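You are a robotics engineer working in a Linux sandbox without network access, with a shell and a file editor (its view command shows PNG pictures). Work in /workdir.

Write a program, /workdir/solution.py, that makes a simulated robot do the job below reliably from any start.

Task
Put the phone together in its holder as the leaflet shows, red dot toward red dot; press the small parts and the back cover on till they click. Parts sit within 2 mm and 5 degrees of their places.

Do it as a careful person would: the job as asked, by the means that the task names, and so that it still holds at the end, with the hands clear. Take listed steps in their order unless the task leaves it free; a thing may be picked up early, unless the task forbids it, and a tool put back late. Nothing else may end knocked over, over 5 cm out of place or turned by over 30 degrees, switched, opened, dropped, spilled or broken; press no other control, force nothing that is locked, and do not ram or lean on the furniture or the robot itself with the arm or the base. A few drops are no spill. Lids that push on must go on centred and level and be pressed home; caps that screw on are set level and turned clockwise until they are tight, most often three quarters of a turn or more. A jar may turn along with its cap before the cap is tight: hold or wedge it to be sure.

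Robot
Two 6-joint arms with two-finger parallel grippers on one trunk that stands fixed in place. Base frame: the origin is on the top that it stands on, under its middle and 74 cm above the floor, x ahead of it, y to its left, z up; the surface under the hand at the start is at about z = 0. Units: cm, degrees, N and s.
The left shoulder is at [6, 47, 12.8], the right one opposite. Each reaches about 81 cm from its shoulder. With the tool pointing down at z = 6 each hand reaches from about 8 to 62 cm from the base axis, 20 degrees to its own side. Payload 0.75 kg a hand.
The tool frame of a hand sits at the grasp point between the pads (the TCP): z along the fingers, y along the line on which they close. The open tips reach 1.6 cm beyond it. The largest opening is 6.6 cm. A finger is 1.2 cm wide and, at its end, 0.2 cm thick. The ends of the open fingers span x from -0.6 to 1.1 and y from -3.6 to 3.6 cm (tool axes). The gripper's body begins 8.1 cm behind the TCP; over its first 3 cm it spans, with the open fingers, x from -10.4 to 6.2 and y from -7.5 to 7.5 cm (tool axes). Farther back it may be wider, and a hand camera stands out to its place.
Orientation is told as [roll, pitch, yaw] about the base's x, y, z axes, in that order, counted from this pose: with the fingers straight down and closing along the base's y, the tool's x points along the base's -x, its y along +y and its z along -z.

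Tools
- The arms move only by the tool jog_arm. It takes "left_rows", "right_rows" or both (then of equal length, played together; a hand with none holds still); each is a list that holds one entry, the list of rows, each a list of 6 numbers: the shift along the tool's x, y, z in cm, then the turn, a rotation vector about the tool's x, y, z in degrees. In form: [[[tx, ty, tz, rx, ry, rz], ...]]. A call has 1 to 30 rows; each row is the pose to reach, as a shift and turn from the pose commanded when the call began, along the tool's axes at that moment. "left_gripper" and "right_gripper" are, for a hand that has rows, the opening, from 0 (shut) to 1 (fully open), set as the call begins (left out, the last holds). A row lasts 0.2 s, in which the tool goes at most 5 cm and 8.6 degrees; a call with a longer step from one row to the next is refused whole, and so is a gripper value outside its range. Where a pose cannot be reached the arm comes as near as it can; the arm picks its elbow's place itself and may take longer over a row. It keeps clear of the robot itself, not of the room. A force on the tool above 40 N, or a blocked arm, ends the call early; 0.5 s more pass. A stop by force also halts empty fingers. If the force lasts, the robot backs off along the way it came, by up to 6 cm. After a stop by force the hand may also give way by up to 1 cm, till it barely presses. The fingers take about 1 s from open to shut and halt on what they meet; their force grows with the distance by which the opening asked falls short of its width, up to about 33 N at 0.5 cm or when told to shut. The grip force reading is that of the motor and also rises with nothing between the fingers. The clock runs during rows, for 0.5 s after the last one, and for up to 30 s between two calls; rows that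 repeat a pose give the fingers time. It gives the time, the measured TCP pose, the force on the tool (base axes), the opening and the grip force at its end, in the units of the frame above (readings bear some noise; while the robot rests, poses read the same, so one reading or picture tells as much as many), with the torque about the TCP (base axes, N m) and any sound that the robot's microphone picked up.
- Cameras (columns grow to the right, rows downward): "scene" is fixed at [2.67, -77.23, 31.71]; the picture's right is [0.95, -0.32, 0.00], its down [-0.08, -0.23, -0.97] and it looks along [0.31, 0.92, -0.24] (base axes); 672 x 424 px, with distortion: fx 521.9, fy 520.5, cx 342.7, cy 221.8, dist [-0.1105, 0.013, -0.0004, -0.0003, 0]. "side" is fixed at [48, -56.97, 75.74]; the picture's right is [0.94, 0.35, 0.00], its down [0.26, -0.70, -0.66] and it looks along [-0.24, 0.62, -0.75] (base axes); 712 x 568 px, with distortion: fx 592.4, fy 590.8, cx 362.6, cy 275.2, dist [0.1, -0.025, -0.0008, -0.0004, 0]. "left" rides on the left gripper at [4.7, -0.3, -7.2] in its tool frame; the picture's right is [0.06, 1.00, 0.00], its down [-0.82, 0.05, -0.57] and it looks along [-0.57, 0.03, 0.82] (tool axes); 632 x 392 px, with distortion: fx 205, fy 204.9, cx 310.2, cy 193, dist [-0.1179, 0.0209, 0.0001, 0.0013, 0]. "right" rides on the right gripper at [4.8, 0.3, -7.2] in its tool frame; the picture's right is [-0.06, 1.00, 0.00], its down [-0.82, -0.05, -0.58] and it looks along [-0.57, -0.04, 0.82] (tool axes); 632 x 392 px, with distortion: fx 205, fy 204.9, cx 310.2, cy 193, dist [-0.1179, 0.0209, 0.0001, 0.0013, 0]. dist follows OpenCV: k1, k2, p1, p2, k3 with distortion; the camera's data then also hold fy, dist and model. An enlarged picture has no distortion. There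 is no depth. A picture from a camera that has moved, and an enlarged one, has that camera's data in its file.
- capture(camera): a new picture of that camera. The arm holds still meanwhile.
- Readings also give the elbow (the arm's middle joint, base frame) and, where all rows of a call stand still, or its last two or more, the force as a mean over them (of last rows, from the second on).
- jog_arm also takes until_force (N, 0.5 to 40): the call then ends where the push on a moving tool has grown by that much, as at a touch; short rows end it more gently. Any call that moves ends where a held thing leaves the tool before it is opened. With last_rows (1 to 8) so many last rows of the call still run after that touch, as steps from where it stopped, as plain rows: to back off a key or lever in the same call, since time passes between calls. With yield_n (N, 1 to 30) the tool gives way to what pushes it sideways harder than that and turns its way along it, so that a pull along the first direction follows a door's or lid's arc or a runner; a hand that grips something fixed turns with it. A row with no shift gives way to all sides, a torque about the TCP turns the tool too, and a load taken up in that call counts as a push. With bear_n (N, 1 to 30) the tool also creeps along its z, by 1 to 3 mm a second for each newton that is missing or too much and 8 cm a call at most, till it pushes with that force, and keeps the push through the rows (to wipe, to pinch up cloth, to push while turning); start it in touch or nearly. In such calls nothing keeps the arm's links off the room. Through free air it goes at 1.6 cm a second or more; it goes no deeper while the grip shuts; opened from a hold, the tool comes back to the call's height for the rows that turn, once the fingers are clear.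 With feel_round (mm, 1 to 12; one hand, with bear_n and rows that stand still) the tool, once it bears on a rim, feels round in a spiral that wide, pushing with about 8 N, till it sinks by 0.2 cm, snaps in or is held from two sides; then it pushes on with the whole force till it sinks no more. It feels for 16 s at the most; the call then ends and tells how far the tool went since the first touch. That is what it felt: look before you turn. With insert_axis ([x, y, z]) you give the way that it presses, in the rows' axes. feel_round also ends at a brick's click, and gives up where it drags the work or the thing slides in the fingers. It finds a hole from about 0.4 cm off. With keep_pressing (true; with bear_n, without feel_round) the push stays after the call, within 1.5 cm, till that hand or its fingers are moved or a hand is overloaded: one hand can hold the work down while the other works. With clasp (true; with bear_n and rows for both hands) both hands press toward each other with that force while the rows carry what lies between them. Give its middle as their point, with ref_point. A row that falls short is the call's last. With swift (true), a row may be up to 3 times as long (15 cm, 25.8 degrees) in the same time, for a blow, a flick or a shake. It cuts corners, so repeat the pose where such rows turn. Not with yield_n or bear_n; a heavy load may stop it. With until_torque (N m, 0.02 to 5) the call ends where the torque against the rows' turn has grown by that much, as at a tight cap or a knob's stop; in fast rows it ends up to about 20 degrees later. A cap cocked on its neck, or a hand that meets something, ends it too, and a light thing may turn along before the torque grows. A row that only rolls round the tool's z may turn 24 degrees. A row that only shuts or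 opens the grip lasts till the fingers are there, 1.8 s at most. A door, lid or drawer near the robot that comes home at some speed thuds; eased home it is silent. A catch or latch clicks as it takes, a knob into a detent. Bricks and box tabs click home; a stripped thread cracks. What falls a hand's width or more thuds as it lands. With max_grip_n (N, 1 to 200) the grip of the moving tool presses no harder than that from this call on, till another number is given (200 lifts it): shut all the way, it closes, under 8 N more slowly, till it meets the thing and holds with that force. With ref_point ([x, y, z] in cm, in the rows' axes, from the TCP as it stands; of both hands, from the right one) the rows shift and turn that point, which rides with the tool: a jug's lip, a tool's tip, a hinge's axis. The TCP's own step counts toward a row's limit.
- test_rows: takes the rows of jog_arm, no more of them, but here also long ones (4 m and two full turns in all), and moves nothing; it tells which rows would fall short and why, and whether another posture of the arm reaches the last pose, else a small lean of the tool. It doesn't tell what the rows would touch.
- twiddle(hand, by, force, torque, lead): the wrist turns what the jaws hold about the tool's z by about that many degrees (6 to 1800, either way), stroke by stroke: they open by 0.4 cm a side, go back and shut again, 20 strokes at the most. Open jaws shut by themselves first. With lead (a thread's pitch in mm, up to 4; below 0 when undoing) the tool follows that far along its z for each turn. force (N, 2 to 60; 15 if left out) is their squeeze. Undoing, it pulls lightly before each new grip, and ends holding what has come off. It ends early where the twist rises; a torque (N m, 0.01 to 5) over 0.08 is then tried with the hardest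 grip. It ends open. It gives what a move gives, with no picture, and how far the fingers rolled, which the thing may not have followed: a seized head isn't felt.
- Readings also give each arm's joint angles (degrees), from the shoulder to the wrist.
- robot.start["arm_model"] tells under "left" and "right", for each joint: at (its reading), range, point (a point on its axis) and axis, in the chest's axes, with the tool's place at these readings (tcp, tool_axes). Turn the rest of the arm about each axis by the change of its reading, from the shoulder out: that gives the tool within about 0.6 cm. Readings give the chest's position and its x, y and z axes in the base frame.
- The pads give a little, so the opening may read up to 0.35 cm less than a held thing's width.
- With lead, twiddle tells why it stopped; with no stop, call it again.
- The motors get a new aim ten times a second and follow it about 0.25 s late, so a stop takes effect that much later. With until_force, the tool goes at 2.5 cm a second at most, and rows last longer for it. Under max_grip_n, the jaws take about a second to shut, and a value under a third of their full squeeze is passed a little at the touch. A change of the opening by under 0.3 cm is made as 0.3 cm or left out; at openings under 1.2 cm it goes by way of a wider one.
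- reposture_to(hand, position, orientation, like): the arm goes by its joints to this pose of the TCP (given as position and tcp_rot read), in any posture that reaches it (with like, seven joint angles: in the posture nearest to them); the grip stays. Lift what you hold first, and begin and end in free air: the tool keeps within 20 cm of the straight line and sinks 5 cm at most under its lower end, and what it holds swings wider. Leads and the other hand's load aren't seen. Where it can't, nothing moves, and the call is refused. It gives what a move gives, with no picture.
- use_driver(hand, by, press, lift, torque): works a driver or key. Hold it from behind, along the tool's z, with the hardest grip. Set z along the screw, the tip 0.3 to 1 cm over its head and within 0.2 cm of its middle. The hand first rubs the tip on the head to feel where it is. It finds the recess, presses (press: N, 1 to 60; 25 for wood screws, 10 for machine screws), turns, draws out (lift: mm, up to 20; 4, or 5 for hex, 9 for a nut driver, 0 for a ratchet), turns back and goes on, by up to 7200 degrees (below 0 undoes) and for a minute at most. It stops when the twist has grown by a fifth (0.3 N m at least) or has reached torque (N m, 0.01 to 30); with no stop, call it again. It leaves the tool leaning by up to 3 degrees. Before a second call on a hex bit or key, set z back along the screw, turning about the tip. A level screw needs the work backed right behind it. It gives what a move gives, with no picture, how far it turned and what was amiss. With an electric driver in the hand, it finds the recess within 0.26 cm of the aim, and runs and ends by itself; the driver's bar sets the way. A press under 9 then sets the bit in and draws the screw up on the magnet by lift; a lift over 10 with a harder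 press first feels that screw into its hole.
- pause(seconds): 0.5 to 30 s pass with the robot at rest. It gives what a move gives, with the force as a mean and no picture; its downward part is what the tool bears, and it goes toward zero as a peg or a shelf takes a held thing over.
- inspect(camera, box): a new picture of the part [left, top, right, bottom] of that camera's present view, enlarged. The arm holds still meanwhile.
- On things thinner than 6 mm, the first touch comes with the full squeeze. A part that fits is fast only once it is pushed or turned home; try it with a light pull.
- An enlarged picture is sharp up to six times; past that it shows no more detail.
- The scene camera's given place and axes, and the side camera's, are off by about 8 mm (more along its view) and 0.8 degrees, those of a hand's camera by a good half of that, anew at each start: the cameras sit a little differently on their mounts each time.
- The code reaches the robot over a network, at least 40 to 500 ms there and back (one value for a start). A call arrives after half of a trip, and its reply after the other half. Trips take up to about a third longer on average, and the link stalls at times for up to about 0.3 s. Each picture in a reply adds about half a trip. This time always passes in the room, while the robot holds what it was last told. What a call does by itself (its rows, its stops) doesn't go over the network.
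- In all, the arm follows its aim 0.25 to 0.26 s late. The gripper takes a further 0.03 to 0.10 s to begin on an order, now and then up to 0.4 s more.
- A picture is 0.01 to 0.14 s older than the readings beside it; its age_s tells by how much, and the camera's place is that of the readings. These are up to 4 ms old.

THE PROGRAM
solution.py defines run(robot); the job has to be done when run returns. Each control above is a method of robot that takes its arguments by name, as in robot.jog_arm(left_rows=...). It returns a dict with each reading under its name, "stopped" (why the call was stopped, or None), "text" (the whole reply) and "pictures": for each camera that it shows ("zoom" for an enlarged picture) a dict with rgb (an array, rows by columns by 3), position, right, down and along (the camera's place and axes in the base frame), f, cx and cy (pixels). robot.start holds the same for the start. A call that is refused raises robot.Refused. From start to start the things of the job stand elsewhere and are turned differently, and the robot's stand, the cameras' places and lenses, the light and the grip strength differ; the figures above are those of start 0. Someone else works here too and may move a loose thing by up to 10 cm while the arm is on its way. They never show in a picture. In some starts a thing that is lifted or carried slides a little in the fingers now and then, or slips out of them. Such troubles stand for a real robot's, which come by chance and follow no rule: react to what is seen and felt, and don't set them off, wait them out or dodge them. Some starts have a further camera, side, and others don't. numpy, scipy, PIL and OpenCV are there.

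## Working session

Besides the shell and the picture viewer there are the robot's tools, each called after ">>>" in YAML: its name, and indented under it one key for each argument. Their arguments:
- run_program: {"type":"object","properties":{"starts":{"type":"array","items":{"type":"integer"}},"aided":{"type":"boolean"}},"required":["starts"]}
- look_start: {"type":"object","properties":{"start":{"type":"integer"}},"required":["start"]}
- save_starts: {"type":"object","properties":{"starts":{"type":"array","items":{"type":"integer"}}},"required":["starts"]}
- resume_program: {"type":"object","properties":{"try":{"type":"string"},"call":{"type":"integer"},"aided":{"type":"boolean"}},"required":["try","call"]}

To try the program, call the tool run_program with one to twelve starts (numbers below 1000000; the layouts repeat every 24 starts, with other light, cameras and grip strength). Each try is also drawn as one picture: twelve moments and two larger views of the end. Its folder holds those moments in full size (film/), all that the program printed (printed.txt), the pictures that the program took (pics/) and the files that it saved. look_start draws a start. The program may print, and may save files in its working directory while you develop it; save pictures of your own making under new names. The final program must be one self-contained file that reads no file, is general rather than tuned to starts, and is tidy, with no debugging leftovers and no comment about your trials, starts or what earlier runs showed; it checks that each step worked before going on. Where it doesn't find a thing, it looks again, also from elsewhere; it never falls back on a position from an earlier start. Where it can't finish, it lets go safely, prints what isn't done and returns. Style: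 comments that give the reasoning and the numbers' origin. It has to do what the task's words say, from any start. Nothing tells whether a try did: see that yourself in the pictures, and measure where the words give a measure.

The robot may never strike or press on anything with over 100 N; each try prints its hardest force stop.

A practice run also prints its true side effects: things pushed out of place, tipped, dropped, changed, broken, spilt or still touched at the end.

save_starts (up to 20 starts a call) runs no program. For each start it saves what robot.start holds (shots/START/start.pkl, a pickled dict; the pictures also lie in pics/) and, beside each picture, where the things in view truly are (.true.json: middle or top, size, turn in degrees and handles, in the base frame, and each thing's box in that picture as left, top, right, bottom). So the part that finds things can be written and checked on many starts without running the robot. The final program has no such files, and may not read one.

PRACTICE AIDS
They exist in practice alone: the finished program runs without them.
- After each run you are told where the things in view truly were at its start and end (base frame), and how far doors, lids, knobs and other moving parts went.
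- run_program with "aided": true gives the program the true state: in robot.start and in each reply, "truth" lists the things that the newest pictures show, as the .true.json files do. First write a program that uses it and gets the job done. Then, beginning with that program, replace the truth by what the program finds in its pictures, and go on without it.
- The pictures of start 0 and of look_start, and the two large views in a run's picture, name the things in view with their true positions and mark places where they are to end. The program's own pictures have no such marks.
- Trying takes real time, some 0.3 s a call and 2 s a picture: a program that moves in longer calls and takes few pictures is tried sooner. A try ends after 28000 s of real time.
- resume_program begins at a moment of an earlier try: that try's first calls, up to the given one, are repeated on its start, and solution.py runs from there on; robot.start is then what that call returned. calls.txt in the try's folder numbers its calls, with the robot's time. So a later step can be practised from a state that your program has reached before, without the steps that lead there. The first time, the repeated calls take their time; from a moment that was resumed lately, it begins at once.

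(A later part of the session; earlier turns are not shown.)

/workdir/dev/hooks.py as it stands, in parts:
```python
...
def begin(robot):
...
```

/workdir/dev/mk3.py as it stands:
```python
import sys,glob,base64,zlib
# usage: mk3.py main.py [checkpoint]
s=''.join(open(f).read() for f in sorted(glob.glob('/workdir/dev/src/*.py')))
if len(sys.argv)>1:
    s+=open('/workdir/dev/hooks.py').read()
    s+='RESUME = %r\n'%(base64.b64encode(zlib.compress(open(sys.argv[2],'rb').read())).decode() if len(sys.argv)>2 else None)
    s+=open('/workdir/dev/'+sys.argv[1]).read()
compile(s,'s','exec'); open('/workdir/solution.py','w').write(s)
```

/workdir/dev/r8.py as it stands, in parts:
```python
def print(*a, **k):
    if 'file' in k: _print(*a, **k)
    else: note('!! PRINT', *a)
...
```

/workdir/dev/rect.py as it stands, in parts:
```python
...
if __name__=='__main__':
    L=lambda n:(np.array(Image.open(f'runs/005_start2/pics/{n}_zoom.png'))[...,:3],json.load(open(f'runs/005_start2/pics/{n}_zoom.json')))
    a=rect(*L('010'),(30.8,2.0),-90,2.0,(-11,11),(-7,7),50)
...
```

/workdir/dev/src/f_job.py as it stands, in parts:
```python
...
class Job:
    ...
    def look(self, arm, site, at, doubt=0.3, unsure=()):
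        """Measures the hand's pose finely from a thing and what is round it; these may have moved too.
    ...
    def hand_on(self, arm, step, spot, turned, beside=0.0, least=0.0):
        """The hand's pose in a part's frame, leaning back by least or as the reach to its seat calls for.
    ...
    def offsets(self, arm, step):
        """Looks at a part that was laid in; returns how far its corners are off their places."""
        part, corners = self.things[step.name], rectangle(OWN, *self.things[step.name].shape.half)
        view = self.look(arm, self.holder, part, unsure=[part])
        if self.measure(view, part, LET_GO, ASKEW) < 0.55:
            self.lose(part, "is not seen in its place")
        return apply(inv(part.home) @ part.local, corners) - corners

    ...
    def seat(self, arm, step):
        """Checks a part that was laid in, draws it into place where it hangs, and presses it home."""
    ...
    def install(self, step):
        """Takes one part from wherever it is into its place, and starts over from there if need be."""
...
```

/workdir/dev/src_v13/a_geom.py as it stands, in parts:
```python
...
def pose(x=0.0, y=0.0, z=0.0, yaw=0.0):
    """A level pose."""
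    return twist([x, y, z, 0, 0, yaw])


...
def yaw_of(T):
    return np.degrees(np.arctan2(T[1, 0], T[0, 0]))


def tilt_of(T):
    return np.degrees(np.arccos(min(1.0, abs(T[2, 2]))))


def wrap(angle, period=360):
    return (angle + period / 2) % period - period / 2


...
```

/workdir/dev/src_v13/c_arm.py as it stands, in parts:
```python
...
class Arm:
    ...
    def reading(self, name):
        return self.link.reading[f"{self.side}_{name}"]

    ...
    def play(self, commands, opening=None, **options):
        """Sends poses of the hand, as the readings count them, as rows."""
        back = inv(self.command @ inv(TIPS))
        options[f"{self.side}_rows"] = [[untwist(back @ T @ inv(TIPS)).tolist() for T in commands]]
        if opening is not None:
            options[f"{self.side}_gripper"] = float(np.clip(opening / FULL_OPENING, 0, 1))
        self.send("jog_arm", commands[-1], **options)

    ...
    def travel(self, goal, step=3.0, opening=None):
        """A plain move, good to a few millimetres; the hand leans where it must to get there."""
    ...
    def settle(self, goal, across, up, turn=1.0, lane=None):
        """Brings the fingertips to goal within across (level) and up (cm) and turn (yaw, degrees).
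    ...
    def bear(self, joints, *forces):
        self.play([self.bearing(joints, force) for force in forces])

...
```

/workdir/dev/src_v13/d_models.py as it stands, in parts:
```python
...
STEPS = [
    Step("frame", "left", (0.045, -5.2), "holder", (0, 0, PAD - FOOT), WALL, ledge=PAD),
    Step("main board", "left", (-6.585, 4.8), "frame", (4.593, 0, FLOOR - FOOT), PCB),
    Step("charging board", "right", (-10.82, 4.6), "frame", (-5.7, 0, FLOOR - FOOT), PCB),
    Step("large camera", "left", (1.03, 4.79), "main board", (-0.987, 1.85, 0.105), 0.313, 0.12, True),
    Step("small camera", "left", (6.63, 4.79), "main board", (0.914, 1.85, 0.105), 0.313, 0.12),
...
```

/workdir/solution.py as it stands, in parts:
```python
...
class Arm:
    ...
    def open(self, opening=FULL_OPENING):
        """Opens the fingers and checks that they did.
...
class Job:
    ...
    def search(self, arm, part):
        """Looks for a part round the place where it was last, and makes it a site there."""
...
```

>>> run_program:
  starts: [127,128,129,130,131,132,133,134,135,136,137,138]

```text
start 127: the program ran to its end; ended at 1527 s after 1116 calls; force stops 0; side effects: none; picture: runs/124_start127/film.png
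truly, at the start (base frame, cm): phone frame middle [19.1, 27.2, 1.8], turned -102.0 degrees; main board middle [30.3, 31.5, 1.5], turned -102.0 degrees; charging board middle [37.3, -15.1, 1.6], turned -88.0 degrees; phone battery middle [27.9, -34.9, 1.6], turned -88.0 degrees; large camera middle [28.6, 24.1, 1.6], turned -102.0 degrees; small camera middle [27.5, 18.6, 1.6], turned -102.0 degrees; loudspeaker middle [35.1, -20.6, 1.6], turned -88.0 degrees; vibration motor middle [39.9, -20.4, 1.6], turned -88.0 degrees; board shield middle [40.3, -31.0, 1.4], turned -88.0 degrees; connector strip middle [35.5, -31.2, 1.3], turned -88.0 degrees; back cover middle [27.4, -21.1, 1.5], turned -88.0 degrees; blue parts board middle [24.2, 26.0, 0.7], turned -102.0 degrees; blue parts board middle [33.1, -26.1, 0.7], turned -88.0 degrees; leaflet middle [56.5, -11.6, 13.3], turned -87.0 degrees
truly, at the end (base frame, cm): phone frame middle [28.9, -1.5, 2.4], turned -90.0 degrees; main board middle [28.9, -6.1, 2.4], turned -90.0 degrees; charging board middle [28.9, 4.1, 2.4], turned -90.0 degrees; phone battery middle [28.8, -0.5, 2.5], turned -90.0 degrees; large camera middle [30.7, -5.1, 2.6], turned -90.0 degrees; small camera middle [30.7, -7.0, 2.6], turned -91.0 degrees; loudspeaker middle [27.5, 4.1, 2.5], turned -90.0 degrees; vibration motor middle [30.5, 4.1, 2.5], turned -90.0 degrees; board shield middle [27.3, -5.8, 2.5], turned -90.0 degrees; connector strip middle [29.2, -0.4, 2.6], turned -90.0 degrees; back cover middle [28.9, -1.5, 2.9], turned -90.0 degrees; blue parts board middle [33.0, -26.1, 0.7], turned -88.0 degrees; blue parts board middle [24.1, 26.1, 0.7], turned -102.0 degrees; leaflet middle [56.5, -11.6, 13.3], turned -87.0 degrees
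The frame is in its place.
The main board is in its place.
The charging board is in its place.
The large camera is in its place.
The small camera is in its place.
The shield is in its place.
The vibration motor is in its place.
The loudspeaker is in its place.
The battery is in its place.
The connector strip is in its place.
The back cover is in its place.

start 128: the program ran to its end; ended at 1684 s after 1037 calls; force stops 0; side effects: none; picture: runs/124_start128/film.png
truly, at the start (base frame, cm): phone frame middle [21.3, 27.7, 1.8], turned -115.0 degrees; main board middle [33.1, 29.5, 1.5], turned -115.0 degrees; charging board middle [32.0, -14.5, 1.6], turned -79.0 degrees; phone battery middle [25.6, -35.5, 1.6], turned -79.0 degrees; large camera middle [29.9, 22.6, 1.6], turned -115.0 degrees; small camera middle [27.6, 17.5, 1.6], turned -115.0 degrees; loudspeaker middle [30.7, -20.3, 1.6], turned -79.0 degrees; vibration motor middle [35.4, -19.4, 1.6], turned -79.0 degrees; board shield middle [37.4, -29.8, 1.4], turned -79.0 degrees; connector strip middle [32.7, -30.7, 1.3], turned -79.0 degrees; back cover middle [23.1, -21.9, 1.5], turned -79.0 degrees; blue parts board middle [29.5, -26.0, 0.7], turned -79.0 degrees; leaflet middle [55.5, 7.1, 13.3], turned -88.0 degrees; blue parts board middle [26.0, 25.5, 0.7], turned -115.0 degrees
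truly, at the end (base frame, cm): phone frame middle [23.9, -1.5, 2.4], turned -90.0 degrees; main board middle [23.8, -6.2, 2.4], turned -90.0 degrees; charging board middle [23.9, 4.1, 2.4], turned -90.0 degrees; phone battery middle [23.9, -0.5, 2.5], turned -90.0 degrees; large camera middle [25.7, -5.2, 2.6], turned -90.0 degrees; small camera middle [25.7, -7.1, 2.6], turned -91.0 degrees; loudspeaker middle [22.4, 4.0, 2.5], turned -88.0 degrees; vibration motor middle [25.5, 4.0, 2.5], turned -90.0 degrees; board shield middle [22.2, -5.8, 2.5], turned -90.0 degrees; connector strip middle [24.1, -0.5, 2.6], turned -90.0 degrees; back cover middle [23.9, -1.5, 2.9], turned -90.0 degrees; blue parts board middle [29.4, -26.0, 0.7], turned -79.0 degrees; blue parts board middle [25.9, 25.5, 0.7], turned -115.0 degrees; leaflet middle [55.5, 7.1, 13.3], turned -88.0 degrees
The frame is in its place.
The main board is in its place.
The charging board is in its place.
The large camera is in its place.
The small camera is in its place.
The shield is in its place.
The vibration motor is in its place.
The loudspeaker is in its place.
Trying again, since the right arm was stopped: stopped in row 6 (right hand): the held thing left the tool; the commanded pose is now the measured one.
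Trying again, since the right arm was stopped: stopped in row 9 (right hand): the held thing left the tool; the commanded pose is now the measured one.
The battery is in its place.
The connector strip is in its place.
The back cover is in its place.

start 129: the program ran to its end; ended at 1452 s after 1201 calls; force stops 0; side effects: none; picture: runs/124_start129/film.png
truly, at the start (base frame, cm): phone frame middle [22.9, 30.5, 1.8], turned -114.0 degrees; main board middle [34.7, 32.5, 1.5], turned -114.0 degrees; charging board middle [31.8, -12.9, 1.6], turned -82.0 degrees; phone battery middle [24.5, -33.6, 1.6], turned -82.0 degrees; large camera middle [31.6, 25.6, 1.6], turned -114.0 degrees; small camera middle [29.3, 20.4, 1.6], turned -114.0 degrees; loudspeaker middle [30.2, -18.6, 1.6], turned -82.0 degrees; vibration motor middle [34.9, -17.9, 1.6], turned -82.0 degrees; board shield middle [36.5, -28.4, 1.4], turned -82.0 degrees; connector strip middle [31.7, -29.1, 1.3], turned -82.0 degrees; back cover middle [22.5, -20.0, 1.5], turned -82.0 degrees; blue parts board middle [28.8, -24.3, 0.7], turned -82.0 degrees; blue parts board middle [27.6, 28.4, 0.7], turned -114.0 degrees; leaflet middle [54.5, -2.1, 13.3], turned -85.0 degrees
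truly, at the end (base frame, cm): phone frame middle [23.9, 3.5, 2.4], turned -90.0 degrees; main board middle [23.8, -1.1, 2.4], turned -90.0 degrees; charging board middle [23.9, 9.1, 2.4], turned -90.0 degrees; phone battery middle [23.9, 4.6, 2.5], turned -90.0 degrees; large camera middle [25.7, -0.2, 2.6], turned -90.0 degrees; small camera middle [25.7, -2.1, 2.6], turned -90.0 degrees; loudspeaker middle [22.4, 9.1, 2.5], turned -90.0 degrees; vibration motor middle [25.5, 9.1, 2.5], turned -90.0 degrees; board shield middle [22.2, -0.8, 2.5], turned -90.0 degrees; connector strip middle [24.1, 4.6, 2.6], turned -90.0 degrees; back cover middle [23.9, 3.5, 2.9], turned -90.0 degrees; blue parts board middle [27.6, 28.4, 0.7], turned -114.0 degrees; blue parts board middle [28.7, -24.3, 0.7], turned -82.0 degrees; leaflet middle [54.5, -2.1, 13.3], turned -85.0 degrees
The frame is in its place.
The main board is in its place.
The charging board is in its place.
The large camera is in its place.
The small camera is in its place.
The shield is in its place.
The vibration motor is in its place.
The loudspeaker is in its place.
The battery is in its place.
The connector strip is in its place.
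The back cover is in its place.

start 130: the program ran to its end; ended at 1419 s after 1042 calls; force stops 0; side effects: none; picture: runs/124_start130/film.png
truly, at the start (base frame, cm): phone frame middle [20.4, 29.7, 1.8], turned -72.0 degrees; main board middle [27.8, 39.1, 1.5], turned -72.0 degrees; charging board middle [22.3, -11.3, 1.6], turned -91.0 degrees; phone battery middle [11.7, -30.5, 1.6], turned -91.0 degrees; large camera middle [30.2, 31.9, 1.6], turned -72.0 degrees; small camera middle [32.0, 26.5, 1.6], turned -72.0 degrees; loudspeaker middle [19.8, -16.6, 1.6], turned -91.0 degrees; vibration motor middle [24.6, -16.7, 1.6], turned -91.0 degrees; board shield middle [24.3, -27.3, 1.4], turned -91.0 degrees; connector strip middle [19.5, -27.2, 1.3], turned -91.0 degrees; back cover middle [12.0, -16.7, 1.5], turned -91.0 degrees; leaflet middle [44.4, -5.1, 13.3], turned -92.0 degrees; blue parts board middle [17.4, -22.0, 0.7], turned -91.0 degrees; blue parts board middle [25.3, 31.3, 0.7], turned -72.0 degrees
truly, at the end (base frame, cm): phone frame middle [23.9, 3.5, 2.4], turned -90.0 degrees; main board middle [23.8, -1.2, 2.4], turned -90.0 degrees; charging board middle [23.9, 9.1, 2.4], turned -90.0 degrees; phone battery middle [23.8, 4.5, 2.5], turned -90.0 degrees; large camera middle [25.7, -0.2, 2.6], turned -90.0 degrees; small camera middle [25.7, -2.1, 2.6], turned -90.0 degrees; loudspeaker middle [22.4, 9.1, 2.5], turned -90.0 degrees; vibration motor middle [25.5, 9.1, 2.5], turned -90.0 degrees; board shield middle [22.2, -0.8, 2.5], turned -90.0 degrees; connector strip middle [24.1, 4.5, 2.6], turned -90.0 degrees; back cover middle [23.9, 3.5, 2.9], turned -90.0 degrees; blue parts board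 middle [25.3, 31.3, 0.7], turned -72.0 degrees; blue parts board middle [17.6, -22.0, 0.7], turned -91.0 degrees; leaflet middle [44.4, -5.1, 13.3], turned -92.0 degrees
The frame is in its place.
The main board is in its place.
The charging board is in its place.
The large camera is in its place.
The small camera is in its place.
The shield is in its place.
The vibration motor is in its place.
The loudspeaker is in its place.
The battery is in its place.
Trying again, since the connector strip was not caught squarely.
Trying again, since the connector strip was not caught squarely.
The connector strip is in its place.
The back cover is in its place.

start 131: the program ran to its end; ended at 1193 s after 948 calls; force stops 0; side effects: none; picture: runs/124_start131/film.png
truly, at the start (base frame, cm): phone frame middle [27.3, 24.3, 1.8], turned -81.0 degrees; main board middle [36.1, 32.5, 1.5], turned -81.0 degrees; charging board middle [34.2, -18.4, 1.6], turned -76.0 degrees; phone battery middle [28.9, -39.6, 1.6], turned -76.0 degrees; large camera middle [37.3, 25.0, 1.6], turned -81.0 degrees; small camera middle [38.2, 19.4, 1.6], turned -81.0 degrees; loudspeaker middle [33.2, -24.2, 1.6], turned -76.0 degrees; vibration motor middle [37.8, -23.0, 1.6], turned -76.0 degrees; board shield middle [40.3, -33.3, 1.4], turned -76.0 degrees; connector strip middle [35.7, -34.5, 1.3], turned -76.0 degrees; back cover middle [25.6, -26.2, 1.5], turned -76.0 degrees; blue parts board middle [32.3, -29.9, 0.7], turned -76.0 degrees; leaflet middle [58.2, 0.8, 13.3], turned -95.0 degrees; blue parts board middle [32.5, 25.2, 0.7], turned -81.0 degrees
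truly, at the end (base frame, cm): phone frame middle [28.9, -1.5, 2.4], turned -90.0 degrees; main board middle [28.8, -6.1, 2.4], turned -90.0 degrees; charging board middle [28.9, 4.1, 2.4], turned -90.0 degrees; phone battery middle [28.9, -0.5, 2.5], turned -90.0 degrees; large camera middle [30.7, -5.1, 2.6], turned -90.0 degrees; small camera middle [30.7, -7.0, 2.6], turned -89.0 degrees; loudspeaker middle [27.4, 4.0, 2.5], turned -91.0 degrees; vibration motor middle [30.5, 4.0, 2.5], turned -91.0 degrees; board shield middle [27.2, -5.8, 2.5], turned -89.0 degrees; connector strip middle [29.1, -0.5, 2.6], turned -90.0 degrees; back cover middle [28.9, -1.5, 2.9], turned -90.0 degrees; blue parts board middle [32.2, -29.9, 0.7], turned -76.0 degrees; blue parts board middle [32.4, 25.2, 0.7], turned -81.0 degrees; leaflet middle [58.2, 0.8, 13.3], turned -95.0 degrees
The frame is in its place.
The main board is in its place.
The charging board is in its place.
The large camera is in its place.
The small camera is in its place.
The shield is in its place.
The vibration motor is in its place.
The loudspeaker is in its place.
The battery is in its place.
The connector strip is in its place.
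The back cover is in its place.

start 132: the program ran to its end; ended at 1588 s after 1157 calls; force stops 0; side effects: none; picture: runs/124_start132/film.png
truly, at the start (base frame, cm): phone frame middle [22.5, 29.8, 1.8], turned -83.0 degrees; main board middle [31.7, 37.5, 1.5], turned -83.0 degrees; charging board middle [33.5, -6.2, 1.6], turned -75.0 degrees; phone battery middle [28.6, -27.5, 1.6], turned -75.0 degrees; large camera middle [32.6, 30.0, 1.6], turned -83.0 degrees; small camera middle [33.3, 24.4, 1.6], turned -83.0 degrees; loudspeaker middle [32.6, -12.0, 1.6], turned -75.0 degrees; vibration motor middle [37.2, -10.8, 1.6], turned -75.0 degrees; board shield middle [39.9, -21.1, 1.4], turned -75.0 degrees; connector strip middle [35.3, -22.3, 1.3], turned -75.0 degrees; back cover middle [25.1, -14.2, 1.5], turned -75.0 degrees; blue parts board middle [31.8, -17.8, 0.7], turned -75.0 degrees; blue parts board middle [27.7, 30.4, 0.7], turned -83.0 degrees; leaflet middle [60.5, 17.1, 13.3], turned -88.0 degrees
truly, at the end (base frame, cm): phone frame middle [28.9, 8.5, 2.4], turned -90.0 degrees; main board middle [28.8, 3.8, 2.4], turned -90.0 degrees; charging board middle [28.8, 14.1, 2.4], turned -90.0 degrees; phone battery middle [28.8, 9.6, 2.5], turned -90.0 degrees; large camera middle [30.7, 4.8, 2.6], turned -90.0 degrees; small camera middle [30.7, 2.9, 2.6], turned -90.0 degrees; loudspeaker middle [27.4, 14.0, 2.5], turned -90.0 degrees; vibration motor middle [30.4, 14.0, 2.5], turned -89.0 degrees; board shield middle [27.2, 4.2, 2.5], turned -89.0 degrees; connector strip middle [29.1, 9.5, 2.6], turned -90.0 degrees; back cover middle [28.9, 8.5, 2.9], turned -90.0 degrees; blue parts board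 middle [27.7, 30.4, 0.7], turned -83.0 degrees; blue parts board middle [31.5, -17.9, 0.7], turned -76.0 degrees; leaflet middle [60.5, 17.1, 13.3], turned -88.0 degrees
The frame is in its place.
The main board is in its place.
The charging board is in its place.
The large camera is in its place.
The small camera is in its place.
The shield is in its place.
The vibration motor is in its place.
The loudspeaker is in its place.
The battery is in its place.
The connector strip is in its place.
The back cover is in its place.

start 133: the program ran to its end; ended at 1471 s after 1095 calls; force stops 0; side effects: none; picture: runs/124_start133/film.png
truly, at the start (base frame, cm): phone frame middle [17.3, 24.8, 1.8], turned -107.0 degrees; main board middle [28.8, 28.2, 1.5], turned -107.0 degrees; charging board middle [32.5, -17.7, 1.6], turned -85.0 degrees; phone battery middle [24.2, -38.0, 1.6], turned -85.0 degrees; large camera middle [26.6, 21.0, 1.6], turned -107.0 degrees; small camera middle [25.0, 15.6, 1.6], turned -107.0 degrees; loudspeaker middle [30.7, -23.3, 1.6], turned -85.0 degrees; vibration motor middle [35.4, -22.9, 1.6], turned -85.0 degrees; board shield middle [36.4, -33.4, 1.4], turned -85.0 degrees; connector strip middle [31.7, -33.9, 1.3], turned -85.0 degrees; back cover middle [22.9, -24.3, 1.5], turned -85.0 degrees; blue parts board middle [29.0, -28.9, 0.7], turned -85.0 degrees; leaflet middle [56.2, 9.7, 13.3], turned -90.0 degrees; blue parts board middle [22.3, 23.3, 0.7], turned -107.0 degrees
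truly, at the end (base frame, cm): phone frame middle [23.9, -1.5, 2.4], turned -90.0 degrees; main board middle [23.8, -6.1, 2.4], turned -90.0 degrees; charging board middle [23.8, 4.1, 2.4], turned -90.0 degrees; phone battery middle [23.9, -0.4, 2.5], turned -90.0 degrees; large camera middle [25.7, -5.2, 2.6], turned -90.0 degrees; small camera middle [25.7, -7.1, 2.6], turned -90.0 degrees; loudspeaker middle [22.4, 4.1, 2.5], turned -91.0 degrees; vibration motor middle [25.4, 4.1, 2.5], turned -90.0 degrees; board shield middle [22.2, -5.8, 2.5], turned -87.0 degrees; connector strip middle [24.1, -0.5, 2.6], turned -90.0 degrees; back cover middle [23.9, -1.5, 2.9], turned -90.0 degrees; blue parts board middle [28.9, -28.9, 0.7], turned -85.0 degrees; blue parts board middle [22.2, 23.3, 0.7], turned -107.0 degrees; leaflet middle [56.2, 9.7, 13.3], turned -90.0 degrees
The frame is in its place.
The main board is in its place.
The charging board is in its place.
The large camera is in its place.
The small camera is in its place.
The shield is in its place.
The vibration motor is in its place.
The loudspeaker is in its place.
The battery is in its place.
The connector strip is in its place.
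The back cover is in its place.

start 134: the program ran to its end; ended at 1433 s after 950 calls; force stops 0; side effects: none; picture: runs/124_start134/film.png
truly, at the start (base frame, cm): phone frame middle [22.6, 20.3, 1.8], turned -65.0 degrees; main board middle [28.8, 30.5, 1.5], turned -65.0 degrees; charging board middle [36.7, -17.7, 1.6], turned -81.0 degrees; phone battery middle [29.8, -38.5, 1.6], turned -81.0 degrees; large camera middle [32.0, 23.7, 1.6], turned -65.0 degrees; small camera middle [34.4, 18.6, 1.6], turned -65.0 degrees; loudspeaker middle [35.2, -23.4, 1.6], turned -81.0 degrees; vibration motor middle [39.9, -22.6, 1.6], turned -81.0 degrees; board shield middle [41.7, -33.1, 1.4], turned -81.0 degrees; connector strip middle [36.9, -33.9, 1.3], turned -81.0 degrees; back cover middle [27.5, -24.9, 1.5], turned -81.0 degrees; blue parts board middle [33.9, -29.1, 0.7], turned -81.0 degrees; leaflet middle [59.3, -2.2, 13.3], turned -95.0 degrees; blue parts board middle [27.3, 22.5, 0.7], turned -65.0 degrees
truly, at the end (base frame, cm): phone frame middle [28.9, -1.5, 2.4], turned -90.0 degrees; main board middle [28.8, -6.1, 2.4], turned -90.0 degrees; charging board middle [28.8, 4.1, 2.4], turned -90.0 degrees; phone battery middle [28.8, -0.5, 2.5], turned -90.0 degrees; large camera middle [30.7, -5.1, 2.6], turned -89.0 degrees; small camera middle [30.7, -7.0, 2.6], turned -90.0 degrees; loudspeaker middle [27.4, 4.1, 2.5], turned -90.0 degrees; vibration motor middle [30.4, 4.1, 2.5], turned -89.0 degrees; board shield middle [27.2, -5.7, 2.5], turned -89.0 degrees; connector strip middle [29.1, -0.4, 2.6], turned -90.0 degrees; back cover middle [28.9, -1.5, 2.9], turned -90.0 degrees; blue parts board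 middle [33.7, -29.1, 0.7], turned -81.0 degrees; blue parts board middle [27.2, 22.5, 0.7], turned -64.0 degrees; leaflet middle [59.3, -2.2, 13.3], turned -95.0 degrees
The frame is in its place.
The main board is in its place.
The charging board is in its place.
The large camera is in its place.
The small camera is in its place.
The shield is in its place.
The vibration motor is in its place.
The loudspeaker is in its place.
The battery is in its place.
The connector strip is in its place.
The back cover is in its place.

start 135: the program ran to its end; ended at 1517 s after 1183 calls; force stops 0; side effects: none; picture: runs/124_start135/film.png
truly, at the start (base frame, cm): phone frame middle [29.0, 20.9, 1.8], turned -84.0 degrees; main board middle [38.2, 28.5, 1.5], turned -84.0 degrees; charging board middle [32.4, -16.9, 1.6], turned -74.0 degrees; phone battery middle [28.1, -38.4, 1.6], turned -74.0 degrees; large camera middle [39.0, 20.9, 1.6], turned -84.0 degrees; small camera middle [39.6, 15.3, 1.6], turned -84.0 degrees; loudspeaker middle [31.6, -22.7, 1.6], turned -74.0 degrees; vibration motor middle [36.2, -21.4, 1.6], turned -74.0 degrees; board shield middle [39.2, -31.5, 1.4], turned -74.0 degrees; connector strip middle [34.6, -32.9, 1.3], turned -74.0 degrees; back cover middle [24.2, -25.2, 1.5], turned -74.0 degrees; blue parts board middle [31.0, -28.6, 0.7], turned -74.0 degrees; blue parts board middle [34.1, 21.4, 0.7], turned -84.0 degrees; leaflet middle [60.9, 5.2, 13.3], turned -86.0 degrees
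truly, at the end (base frame, cm): phone frame middle [28.9, -1.5, 2.4], turned -90.0 degrees; main board middle [28.9, -6.1, 2.4], turned -90.0 degrees; charging board middle [28.9, 4.1, 2.4], turned -90.0 degrees; phone battery middle [28.9, -0.4, 2.5], turned -90.0 degrees; large camera middle [30.8, -5.1, 2.6], turned -90.0 degrees; small camera middle [30.8, -7.0, 2.6], turned -90.0 degrees; loudspeaker middle [27.5, 4.1, 2.5], turned -90.0 degrees; vibration motor middle [30.5, 4.1, 2.5], turned -90.0 degrees; board shield middle [27.3, -5.8, 2.5], turned -90.0 degrees; connector strip middle [29.2, -0.4, 2.6], turned -90.0 degrees; back cover middle [28.9, -1.5, 2.9], turned -90.0 degrees; blue parts board middle [31.0, -28.6, 0.7], turned -74.0 degrees; blue parts board middle [34.0, 21.4, 0.7], turned -85.0 degrees; leaflet middle [60.9, 5.2, 13.3], turned -86.0 degrees
The frame is in its place.
The main board is in its place.
The charging board is in its place.
The large camera is in its place.
The small camera is in its place.
The shield is in its place.
The vibration motor is in its place.
The loudspeaker is in its place.
The battery is in its place.
The connector strip is in its place.
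The back cover is in its place.

start 136: the program ran to its end; ended at 1548 s after 1240 calls; force stops 0; side effects: none; picture: runs/124_start136/film.png
truly, at the start (base frame, cm): phone frame middle [23.3, 36.1, 1.8], turned -93.0 degrees; main board middle [33.6, 42.2, 1.5], turned -93.0 degrees; charging board middle [31.7, -9.5, 1.6], turned -103.0 degrees; phone battery middle [17.4, -26.1, 1.6], turned -103.0 degrees; large camera middle [33.3, 34.6, 1.6], turned -93.0 degrees; small camera middle [33.0, 29.0, 1.6], turned -93.0 degrees; loudspeaker middle [28.1, -14.2, 1.6], turned -103.0 degrees; vibration motor middle [32.8, -15.3, 1.6], turned -103.0 degrees; board shield middle [30.4, -25.6, 1.4], turned -103.0 degrees; connector strip middle [25.8, -24.5, 1.3], turned -103.0 degrees; back cover middle [20.5, -12.7, 1.5], turned -103.0 degrees; blue parts board middle [24.8, -19.0, 0.7], turned -103.0 degrees; leaflet middle [54.3, 15.3, 13.3], turned -84.0 degrees; blue parts board middle [28.5, 35.8, 0.7], turned -93.0 degrees
truly, at the end (base frame, cm): phone frame middle [23.9, 8.5, 2.4], turned -90.0 degrees; main board middle [23.8, 3.9, 2.4], turned -90.0 degrees; charging board middle [23.8, 14.1, 2.4], turned -90.0 degrees; phone battery middle [23.9, 9.5, 2.5], turned -90.0 degrees; large camera middle [25.7, 4.9, 2.6], turned -90.0 degrees; small camera middle [25.7, 3.0, 2.6], turned -90.0 degrees; loudspeaker middle [22.4, 14.0, 2.5], turned -91.0 degrees; vibration motor middle [25.4, 14.0, 2.5], turned -90.0 degrees; board shield middle [22.2, 4.2, 2.5], turned -90.0 degrees; connector strip middle [24.1, 9.5, 2.6], turned -90.0 degrees; back cover middle [23.9, 8.5, 2.9], turned -90.0 degrees; blue parts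 board middle [28.5, 35.8, 0.7], turned -93.0 degrees; blue parts board middle [24.8, -19.0, 0.7], turned -103.0 degrees; leaflet middle [54.3, 15.3, 13.3], turned -84.0 degrees
The frame is in its place.
The main board is in its place.
The charging board is in its place.
The large camera is in its place.
The small camera is in its place.
The shield is in its place.
The vibration motor is in its place.
The loudspeaker is in its place.
The battery is in its place.
The connector strip is in its place.
The back cover is in its place.

start 137: the program ran to its end; ended at 1742 s after 1216 calls; force stops 0; side effects: none; picture: runs/124_start137/film.png
truly, at the start (base frame, cm): phone frame middle [19.3, 23.0, 1.8], turned -110.0 degrees; main board middle [30.9, 25.9, 1.5], turned -110.0 degrees; charging board middle [29.7, -14.7, 1.6], turned -99.0 degrees; phone battery middle [16.6, -32.2, 1.6], turned -99.0 degrees; large camera middle [28.4, 18.7, 1.6], turned -110.0 degrees; small camera middle [26.5, 13.4, 1.6], turned -110.0 degrees; loudspeaker middle [26.5, -19.7, 1.6], turned -99.0 degrees; vibration motor middle [31.2, -20.4, 1.6], turned -99.0 degrees; board shield middle [29.5, -30.9, 1.4], turned -99.0 degrees; connector strip middle [24.8, -30.1, 1.3], turned -99.0 degrees; back cover middle [18.7, -18.6, 1.5], turned -99.0 degrees; leaflet middle [51.4, -0.7, 13.3], turned -84.0 degrees; blue parts board middle [23.4, -24.6, 0.7], turned -99.0 degrees; blue parts board middle [24.2, 21.3, 0.7], turned -110.0 degrees
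truly, at the end (base frame, cm): phone frame middle [28.9, -1.5, 2.4], turned -90.0 degrees; main board middle [28.8, -6.1, 2.4], turned -90.0 degrees; charging board middle [28.8, 4.1, 2.4], turned -90.0 degrees; phone battery middle [28.9, -0.5, 2.5], turned -90.0 degrees; large camera middle [30.7, -5.1, 2.6], turned -89.0 degrees; small camera middle [30.7, -7.0, 2.6], turned -90.0 degrees; loudspeaker middle [27.4, 4.1, 2.5], turned -94.0 degrees; vibration motor middle [30.4, 4.1, 2.5], turned -91.0 degrees; board shield middle [27.2, -5.8, 2.5], turned -90.0 degrees; connector strip middle [29.1, -0.4, 2.6], turned -90.0 degrees; back cover middle [28.9, -1.5, 2.9], turned -90.0 degrees; blue parts board middle [23.3, -24.7, 0.7], turned -99.0 degrees; blue parts board middle [24.1, 21.4, 0.7], turned -110.0 degrees; leaflet middle [51.4, -0.7, 13.3], turned -84.0 degrees
The frame is in its place.
The main board is in its place.
The charging board is in its place.
The large camera is in its place.
The small camera is in its place.
The shield is in its place.
The vibration motor is in its place.
The loudspeaker is in its place.
The battery is in its place.
The connector strip is in its place.
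The back cover is in its place.

start 138: the program ran to its end; ended at 1444 s after 1081 calls; force stops 0; side effects: none; picture: runs/124_start138/film.png
truly, at the start (base frame, cm): phone frame middle [24.0, 37.6, 1.8], turned -124.0 degrees; main board middle [36.0, 37.5, 1.5], turned -124.0 degrees; charging board middle [31.4, -8.2, 1.6], turned -108.0 degrees; phone battery middle [15.7, -23.5, 1.6], turned -108.0 degrees; large camera middle [31.7, 31.2, 1.6], turned -124.0 degrees; small camera middle [28.6, 26.6, 1.6], turned -124.0 degrees; loudspeaker middle [27.5, -12.6, 1.6], turned -108.0 degrees; vibration motor middle [32.0, -14.1, 1.6], turned -108.0 degrees; board shield middle [28.7, -24.2, 1.4], turned -108.0 degrees; connector strip middle [24.2, -22.7, 1.3], turned -108.0 degrees; back cover middle [20.0, -10.4, 1.5], turned -108.0 degrees; leaflet middle [56.1, 9.9, 13.3], turned -88.0 degrees; blue parts board middle [23.7, -17.1, 0.7], turned -108.0 degrees; blue parts board middle [28.3, 34.7, 0.7], turned -124.0 degrees
truly, at the end (base frame, cm): phone frame middle [28.9, 8.5, 2.4], turned -90.0 degrees; main board middle [28.8, 3.8, 2.4], turned -90.0 degrees; charging board middle [28.8, 14.1, 2.4], turned -90.0 degrees; phone battery middle [28.9, 9.5, 2.5], turned -89.0 degrees; large camera middle [30.7, 4.8, 2.6], turned -91.0 degrees; small camera middle [30.7, 2.9, 2.6], turned -95.0 degrees; loudspeaker middle [27.4, 14.0, 2.5], turned -90.0 degrees; vibration motor middle [30.4, 14.0, 2.5], turned -90.0 degrees; board shield middle [27.2, 4.2, 2.5], turned -90.0 degrees; connector strip middle [29.1, 9.5, 2.6], turned -90.0 degrees; back cover middle [28.9, 8.5, 2.9], turned -90.0 degrees; blue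 parts board middle [28.3, 34.8, 0.7], turned -124.0 degrees; blue parts board middle [23.6, -17.0, 0.7], turned -108.0 degrees; leaflet middle [56.1, 9.9, 13.3], turned -88.0 degrees
The frame is in its place.
The main board is in its place.
The charging board is in its place.
The large camera is in its place.
The small camera is in its place.
The shield is in its place.
The vibration motor is in its place.
The loudspeaker is in its place.
The battery is in its place.
The connector strip is in its place.
The back cover is in its place.
```

```bash
cd /workdir/dev; cp /workdir/solution.py good_124.py; cp -r src src_v14; cat > z8.py <<'E'
import sys,glob,re
import numpy as np
np.set_printoptions(precision=2,suppress=True,linewidth=200)
rows=[]
for r in sys.argv[1:]:
  for f in sorted(glob.glob(f'/workdir/runs/{r}_start*/log.txt')):
    seq={}; cur=None
    for l in open(f):
        m=re.search(r'checkpoint \d+ seat (.*) cpu',l)
        if m: cur=m[1]
        m=re.search(r'OFFSETS (.*) share (\S+) off \[(.*?)\]',l)
        if m: seq.setdefault(m[1],[]).append(np.array(m[3].split(),float))
        if '   push' in l or '   drag' in l: seq.setdefault(cur,[]).append(l.strip())
    for k,v in seq.items():
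        if k in('large camera','small camera','shield','vibration motor','loudspeaker') and len(v)>=3 and not isinstance(v[-1],str) and not isinstance(v[-3],str):
            rows.append((f.split('/')[-2],k,v[-3],v[-1],v[-2]))
a=np.array([[r[2][5],r[3][5]] for r in rows])
print(len(a),'sd before',a[:,0].std(),'sd after',a[:,1].std(),'sd change',(a[:,1]-a[:,0]).std())
for k in sorted({r[1] for r in rows}):
    b=np.array([[r[2][5],r[3][5]] for r in rows if r[1]==k]); print(k,len(b),b.mean(0),b.std(0),abs(b).max(0))
for r in rows:
    if abs(r[3][5])>2 or abs(r[2][5])>2: print(r[0],r[1],r[2],r[3][[0,1,5]],re.sub(r'.*from \[.*?\]','',r[4])[:170])
E
ls ../runs | sed 's/_.*//' | sort -n | uniq -c | awk '$1>=6{printf "%s(%s) ",$2,$1}'; echo; python3 z8.py 105 106 107 108 109 110 123
```

```text
082(6) 099(12) 101(12) 103(12) 104(12) 105(12) 110(12) 111(8) 112(12) 123(12) 124(12) 
180 sd before 0.6791860119944233 sd after 0.6624582423364557 sd change 0.31754128729316833
large camera 36 [-0.08 -0.12] [0.73 0.7 ] [2.56 2.63]
loudspeaker 36 [ 0.02 -0.01] [0.82 0.68] [4.   3.12]
shield 36 [-0.06 -0.05] [0.63 0.67] [1.79 1.93]
small camera 36 [0.07 0.01] [0.76 0.72] [2.46 2.14]
vibration motor 36 [-0.08  0.06] [0.33 0.51] [0.78 1.77]
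105_start48 small camera [-0.01  0.02  0.   -0.05  0.    2.29] [-0.05 -0.01  1.76]  (-3 2 -18|3) (-3 2 -22|8) (-2 4 -25|9) (-3 4 -31|15) (-5 8 -28|-1)
105_start48 loudspeaker [-0.    0.02  0.    0.12 -0.01  4.  ] [0.1  0.   3.12]  (-1 -2 -16|8) (-1 -2 -18|11) (-2 -12 -24|10) (-7 -16 -19|-1)
105_start64 large camera [-0.    0.02  0.    0.    0.07 -2.56] [-0.01 -0.05 -2.36]  (-2 7 -23|3) (-3 11 -23|7) (-3 10 -25|10) (-2 9 -28|13) (-5 12 -38|16) (-6 10 -31|0)
110_start72 small camera [-0.01  0.    0.    0.04  0.03 -2.46] [-0.06 -0.01 -2.14]  (-4 7 -27|3) (-4 6 -32|9) (-4 5 -31|10) (-3 6 -33|13) (-5 6 -39|17) (-6 9 -34|-1)
123_start116 large camera [-0.01 -0.01  0.    0.15  0.09 -2.54] [-0.01 -0.05 -2.63]  (-9 9 -11|6) (-9 7 -15|12) (-8 7 -20|10) (1 -5 4|0)
```

```bash
cd /workdir/runs/124_start138; grep -n -i -E 'snap|click' calls.txt | head -3 | cut -c1-200; sed -n '1,3p' calls.txt | cut -c1-200; ls pics | grep png | sed 's/_zoom.png//' | sort -n | tr '\n' ' '; cat printed.txt | head -3; grep -n inspect calls.txt | sed -n 70,100p | cut -c1-110
```

```text
1 1.5 s reposture_to
2 2.8 s jog_arm
3 4.0 s pause
000_left.png 000_right.png 000_scene.png 000_side.png 004 005 011 012 017 021 026 030 036 040 046 049 054 083 102 106 112 115 119 129 182 187 190 195 204 207 213 214 217 222 231 235 241 247 251 256 268 271 276 277 280 283 295 326 357 363 369 372 377 385 388 393 394 397 401 416 428 434 450 456 459 464 474 477 483 484 487 491 502 507 534 540 543 548 559 562 567 568 571 574 620 626 649 654 657 661 669 672 677 678 682 687 705 710 731 736 739 745 756 759 764 765 768 773 788 793 818 823 826 829 841 845 850 851 854 857 863 868 873 876 881 890 893 899 900 903 911 942 945 950 954 957 977 980 1010 1013 1017 1020 1025 1028 1032 1045 1060 1063 1068 1071 1077 1088 1109 1142 The frame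 is in its place.
The main board is in its place.
The charging board is in its place.
460:460 591.8 s inspect
485:485 636.5 s inspect
491:491 646.6 s inspect
494:494 649.7 s inspect
499:499 653.7 s inspect
509:509 663.0 s inspect
512:512 666.4 s inspect
517:517 673.1 s inspect
518:518 673.4 s inspect
521:521 676.4 s inspect
524:524 678.7 s inspect
569:569 731.2 s inspect
574:574 737.4 s inspect
596:596 782.4 s inspect
601:601 790.0 s inspect
604:604 793.0 s inspect
608:608 796.1 s inspect
616:616 803.9 s inspect
619:619 807.5 s inspect
624:624 814.2 s inspect
625:625 814.5 s inspect
628:628 817.4 s inspect
633:633 821.4 s inspect
651:651 847.9 s inspect
656:656 854.4 s inspect
676:676 883.3 s inspect
681:681 889.9 s inspect
684:684 892.9 s inspect
690:690 897.8 s inspect
700:700 907.3 s inspect
703:703 910.7 s inspect
```

```bash
cd /workdir/runs/124_start138; python3 - <<'E'
import cv2,numpy as np
ims=[]
for n in (397,401,416,428,434,450):
    im=cv2.imread(f'pics/{n}_zoom.png'); im=cv2.resize(im,(632,392),interpolation=cv2.INTER_AREA); cv2.putText(im,str(n),(5,25),0,.8,(0,255,255),2); ims.append(im)
cv2.imwrite('/workdir/dev/m.png',np.vstack([np.hstack(ims[:2]),np.hstack(ims[2:4]),np.hstack(ims[4:])]))
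E
```

```text
(no output)
```

View /workdir/dev/m.png

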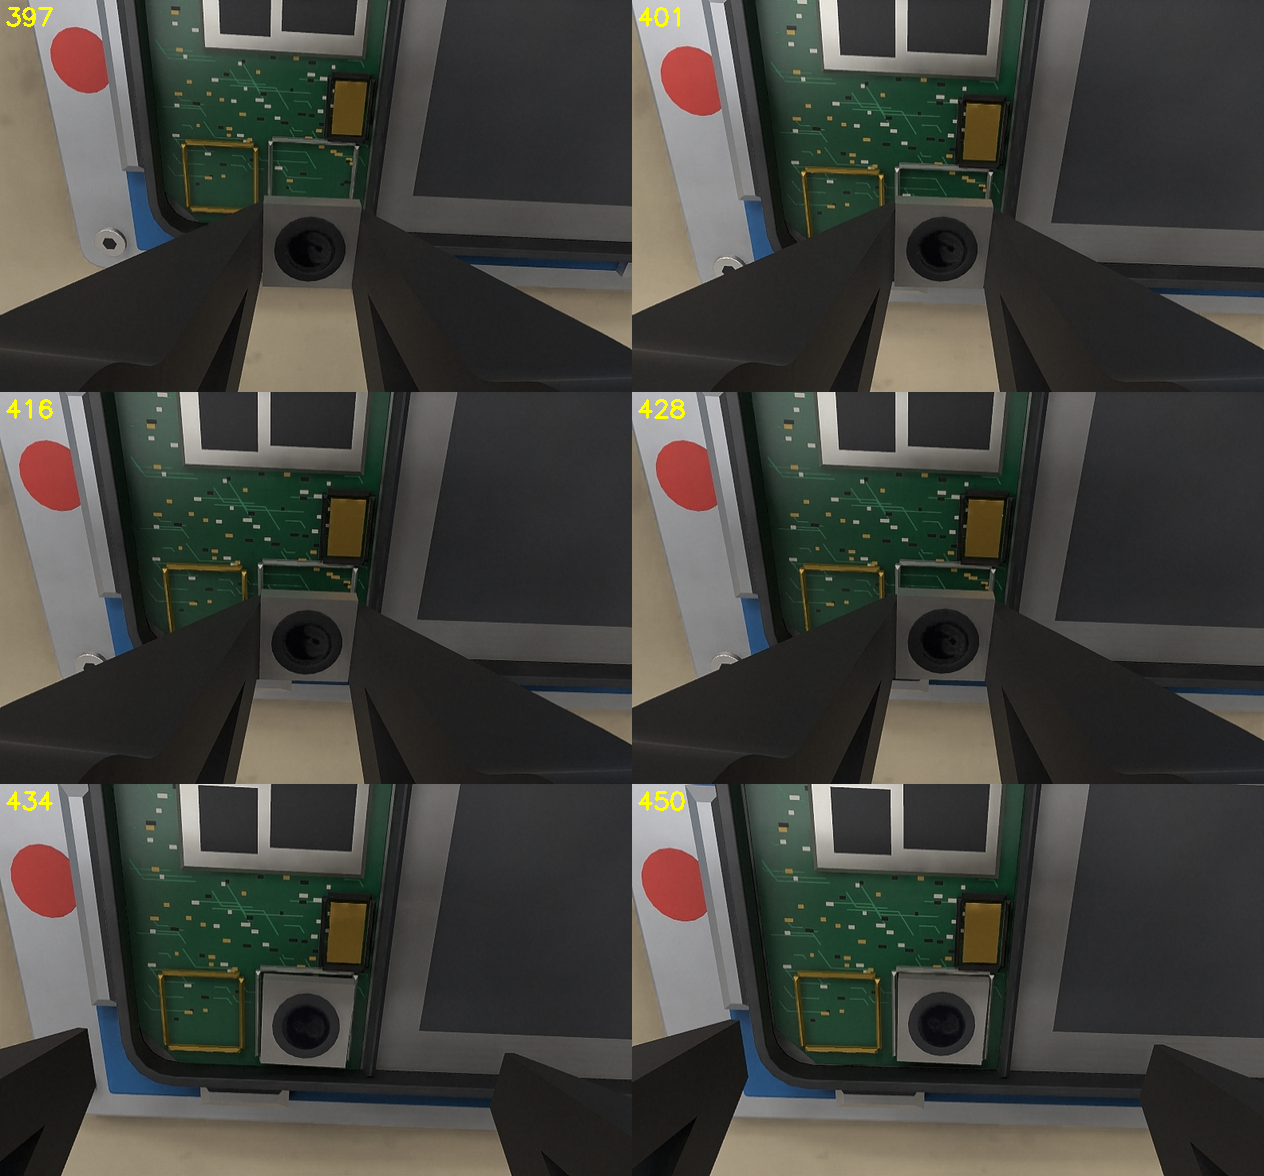

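```bash
cd /workdir/runs/124_start138; python3 - <<'E'
import cv2,numpy as np
ims=[]
for n in (507,534,540,543):
    im=cv2.imread(f'pics/{n}_zoom.png'); im=cv2.resize(im,(632,392),interpolation=cv2.INTER_AREA); cv2.putText(im,str(n),(5,25),0,.8,(0,255,255),2); ims.append(im)
cv2.imwrite('/workdir/dev/m.png',np.vstack([np.hstack(ims[:2]),np.hstack(ims[2:4])]))
E
sed -n '490,600p' calls.txt | awk '{printf "%s:%s ",$1,substr($4,1,3)}'
```

```text
490:pau 491:ins 492:jog 493:pau 494:ins 495:rep 496:rep 497:rep 498:pau 499:ins 500:rep 501:rep 502:rep 503:rep 504:rep 505:rep 506:rep 507:jog 508:pau 509:ins 510:jog 511:pau 512:ins 513:jog 514:jog 515:rep 516:pau 517:ins 518:ins 519:jog 520:pau 521:ins 522:rep 523:pau 524:ins 525:rep 526:rep 527:rep 528:rep 529:rep 530:rep 531:rep 532:rep 533:pau 534:rep 535:rep 536:pau 537:rep 538:rep 539:rep 540:pau 541:pau 542:rep 543:rep 544:rep 545:rep 546:rep 547:rep 548:rep 549:rep 550:rep 551:rep 552:rep 553:rep 554:rep 555:rep 556:rep 557:rep 558:rep 559:rep 560:rep 561:rep 562:rep 563:pau 564:rep 565:rep 566:rep 567:rep 568:pau 569:ins 570:jog 571:jog 572:jog 573:pau 574:ins 575:jog 576:rep 577:rep 578:pau 579:pau 580:pau 581:pau 582:rep 583:pau 584:pau 585:pau 586:jog 587:jog 588:jog 589:jog 590:jog 591:jog 592:jog 593:jog 594:jog 595:pau 596:ins 597:jog 598:jog 599:rep 600:pau 
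```

View /workdir/dev/m.png

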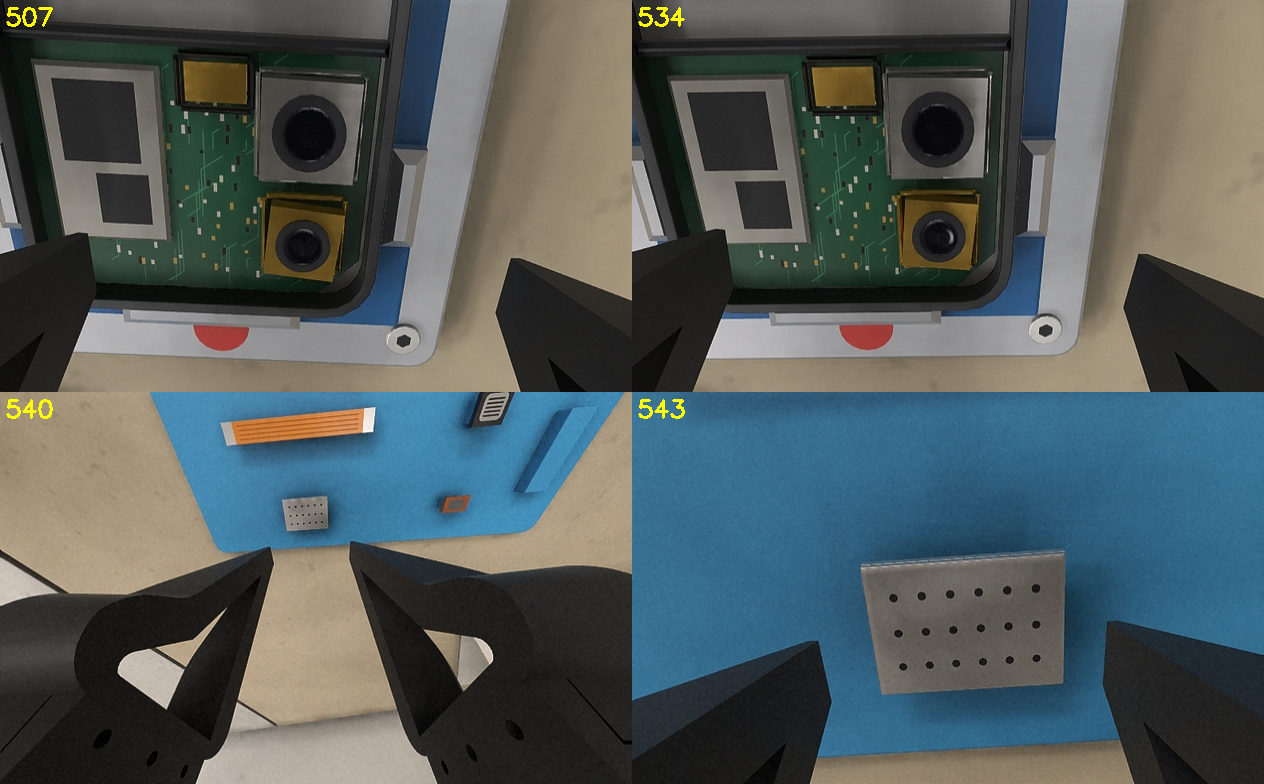

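```bash
cd /workdir/dev; grep -H 'checkpoint.*seat large' ../runs/123_start*/log.txt | cut -c9-120; cat > r3.py <<'E'
def run(robot):
    job=begin(robot); seat=Job.seat
    def myseat(self,arm,step):
        part=self.things[step.name]; top=min(part.shape.top,step.rim+.1)
        if step.catch:
          width=2*part.shape.half[1-step.turned]
          yaw=lambda: (self.offsets(arm,step),off(part))[1]
          o=yaw()
          for opening,force in ((0,3),(0,3),(.6*width-.16,3),(.6*width-.16,3),(.6*width-.16,1.5),(.6*width-.16,1.5)):
            turn=-o[5] if abs(o[5])>2.5 else 5.
            hand=self.hand_on(arm,step,(0,0,top),step.turned)
            if np.linalg.norm((arm.pose-part.pose@hand)[:2,3])>1: arm.travel(pose(z=1.3)@part.pose@hand,1.5); self.look(arm,self.holder,part,unsure=[part])
            arm.play([arm.command]*3,opening,max_grip_n=15)
            arm.settle(pose(z=.5)@part.pose@hand,.1,.15); arm.settle(pose(z=.12)@part.pose@hand,.07,.08,lane=.1)
            joints=arm.joints; op=arm.reading('opening'); p0=arm.pose
            arm.bear(joints,force,force,force); p1=arm.pose
            joints[5]+=turn
            arm.bear(joints,force,force,force); p2=arm.pose
            arm.bear(joints,force/2,0)
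            arm.travel(pose(z=1.7)@arm.pose,.7); arm.open()
            n=yaw()
            _print('%-15s lean %2.0f op %.2f F %.1f dz %.2f turn %5.1f hand %5.1f part %5.1f (%5.1f) xy %5.2f %5.2f %s'%(step.name,tilt_of(hand),op,force,p1[2,3]-p0[2,3],turn,wrap(yaw_of(p2)-yaw_of(p1)),n[5]-o[5],n[5],n[0],n[1],'CLICK'*self.link.clicked)); o=n
            if self.link.clicked: break
        seat(self,arm,step)
    Job.seat=myseat
    job.link.clicked=False; job.seat(job.arms['left'],STEPS[3])
    for step in STEPS[4:8]: job.install(step)
E
```

```text
123_start115/log.txt:[342 583s] == checkpoint 342 seat large camera cpu 6
123_start116/log.txt:[358 478s] == checkpoint 358 seat large camera cpu 8
123_start117/log.txt:[352 511s] == checkpoint 352 seat large camera cpu 8
123_start118/log.txt:[343 424s] == checkpoint 343 seat large camera cpu 7
123_start119/log.txt:[386 474s] == checkpoint 386 seat large camera cpu 7
123_start120/log.txt:[397 524s] == checkpoint 397 seat large camera cpu 9
123_start121/log.txt:[384 435s] == checkpoint 384 seat large camera cpu 7
123_start122/log.txt:[342 428s] == checkpoint 342 seat large camera cpu 6
123_start123/log.txt:[529 812s] == checkpoint 529 seat large camera cpu 7
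123_start124/log.txt:[376 437s] == checkpoint 376 seat large camera cpu 7
123_start125/log.txt:[387 490s] == checkpoint 387 seat large camera cpu 9
123_start126/log.txt:[457 547s] == checkpoint 457 seat large camera cpu 9
```

```bash
cd /workdir/dev; python3 mk3.py r3.py ../runs/123_start118/cp_343.pkl
```

```text
(no output)
```

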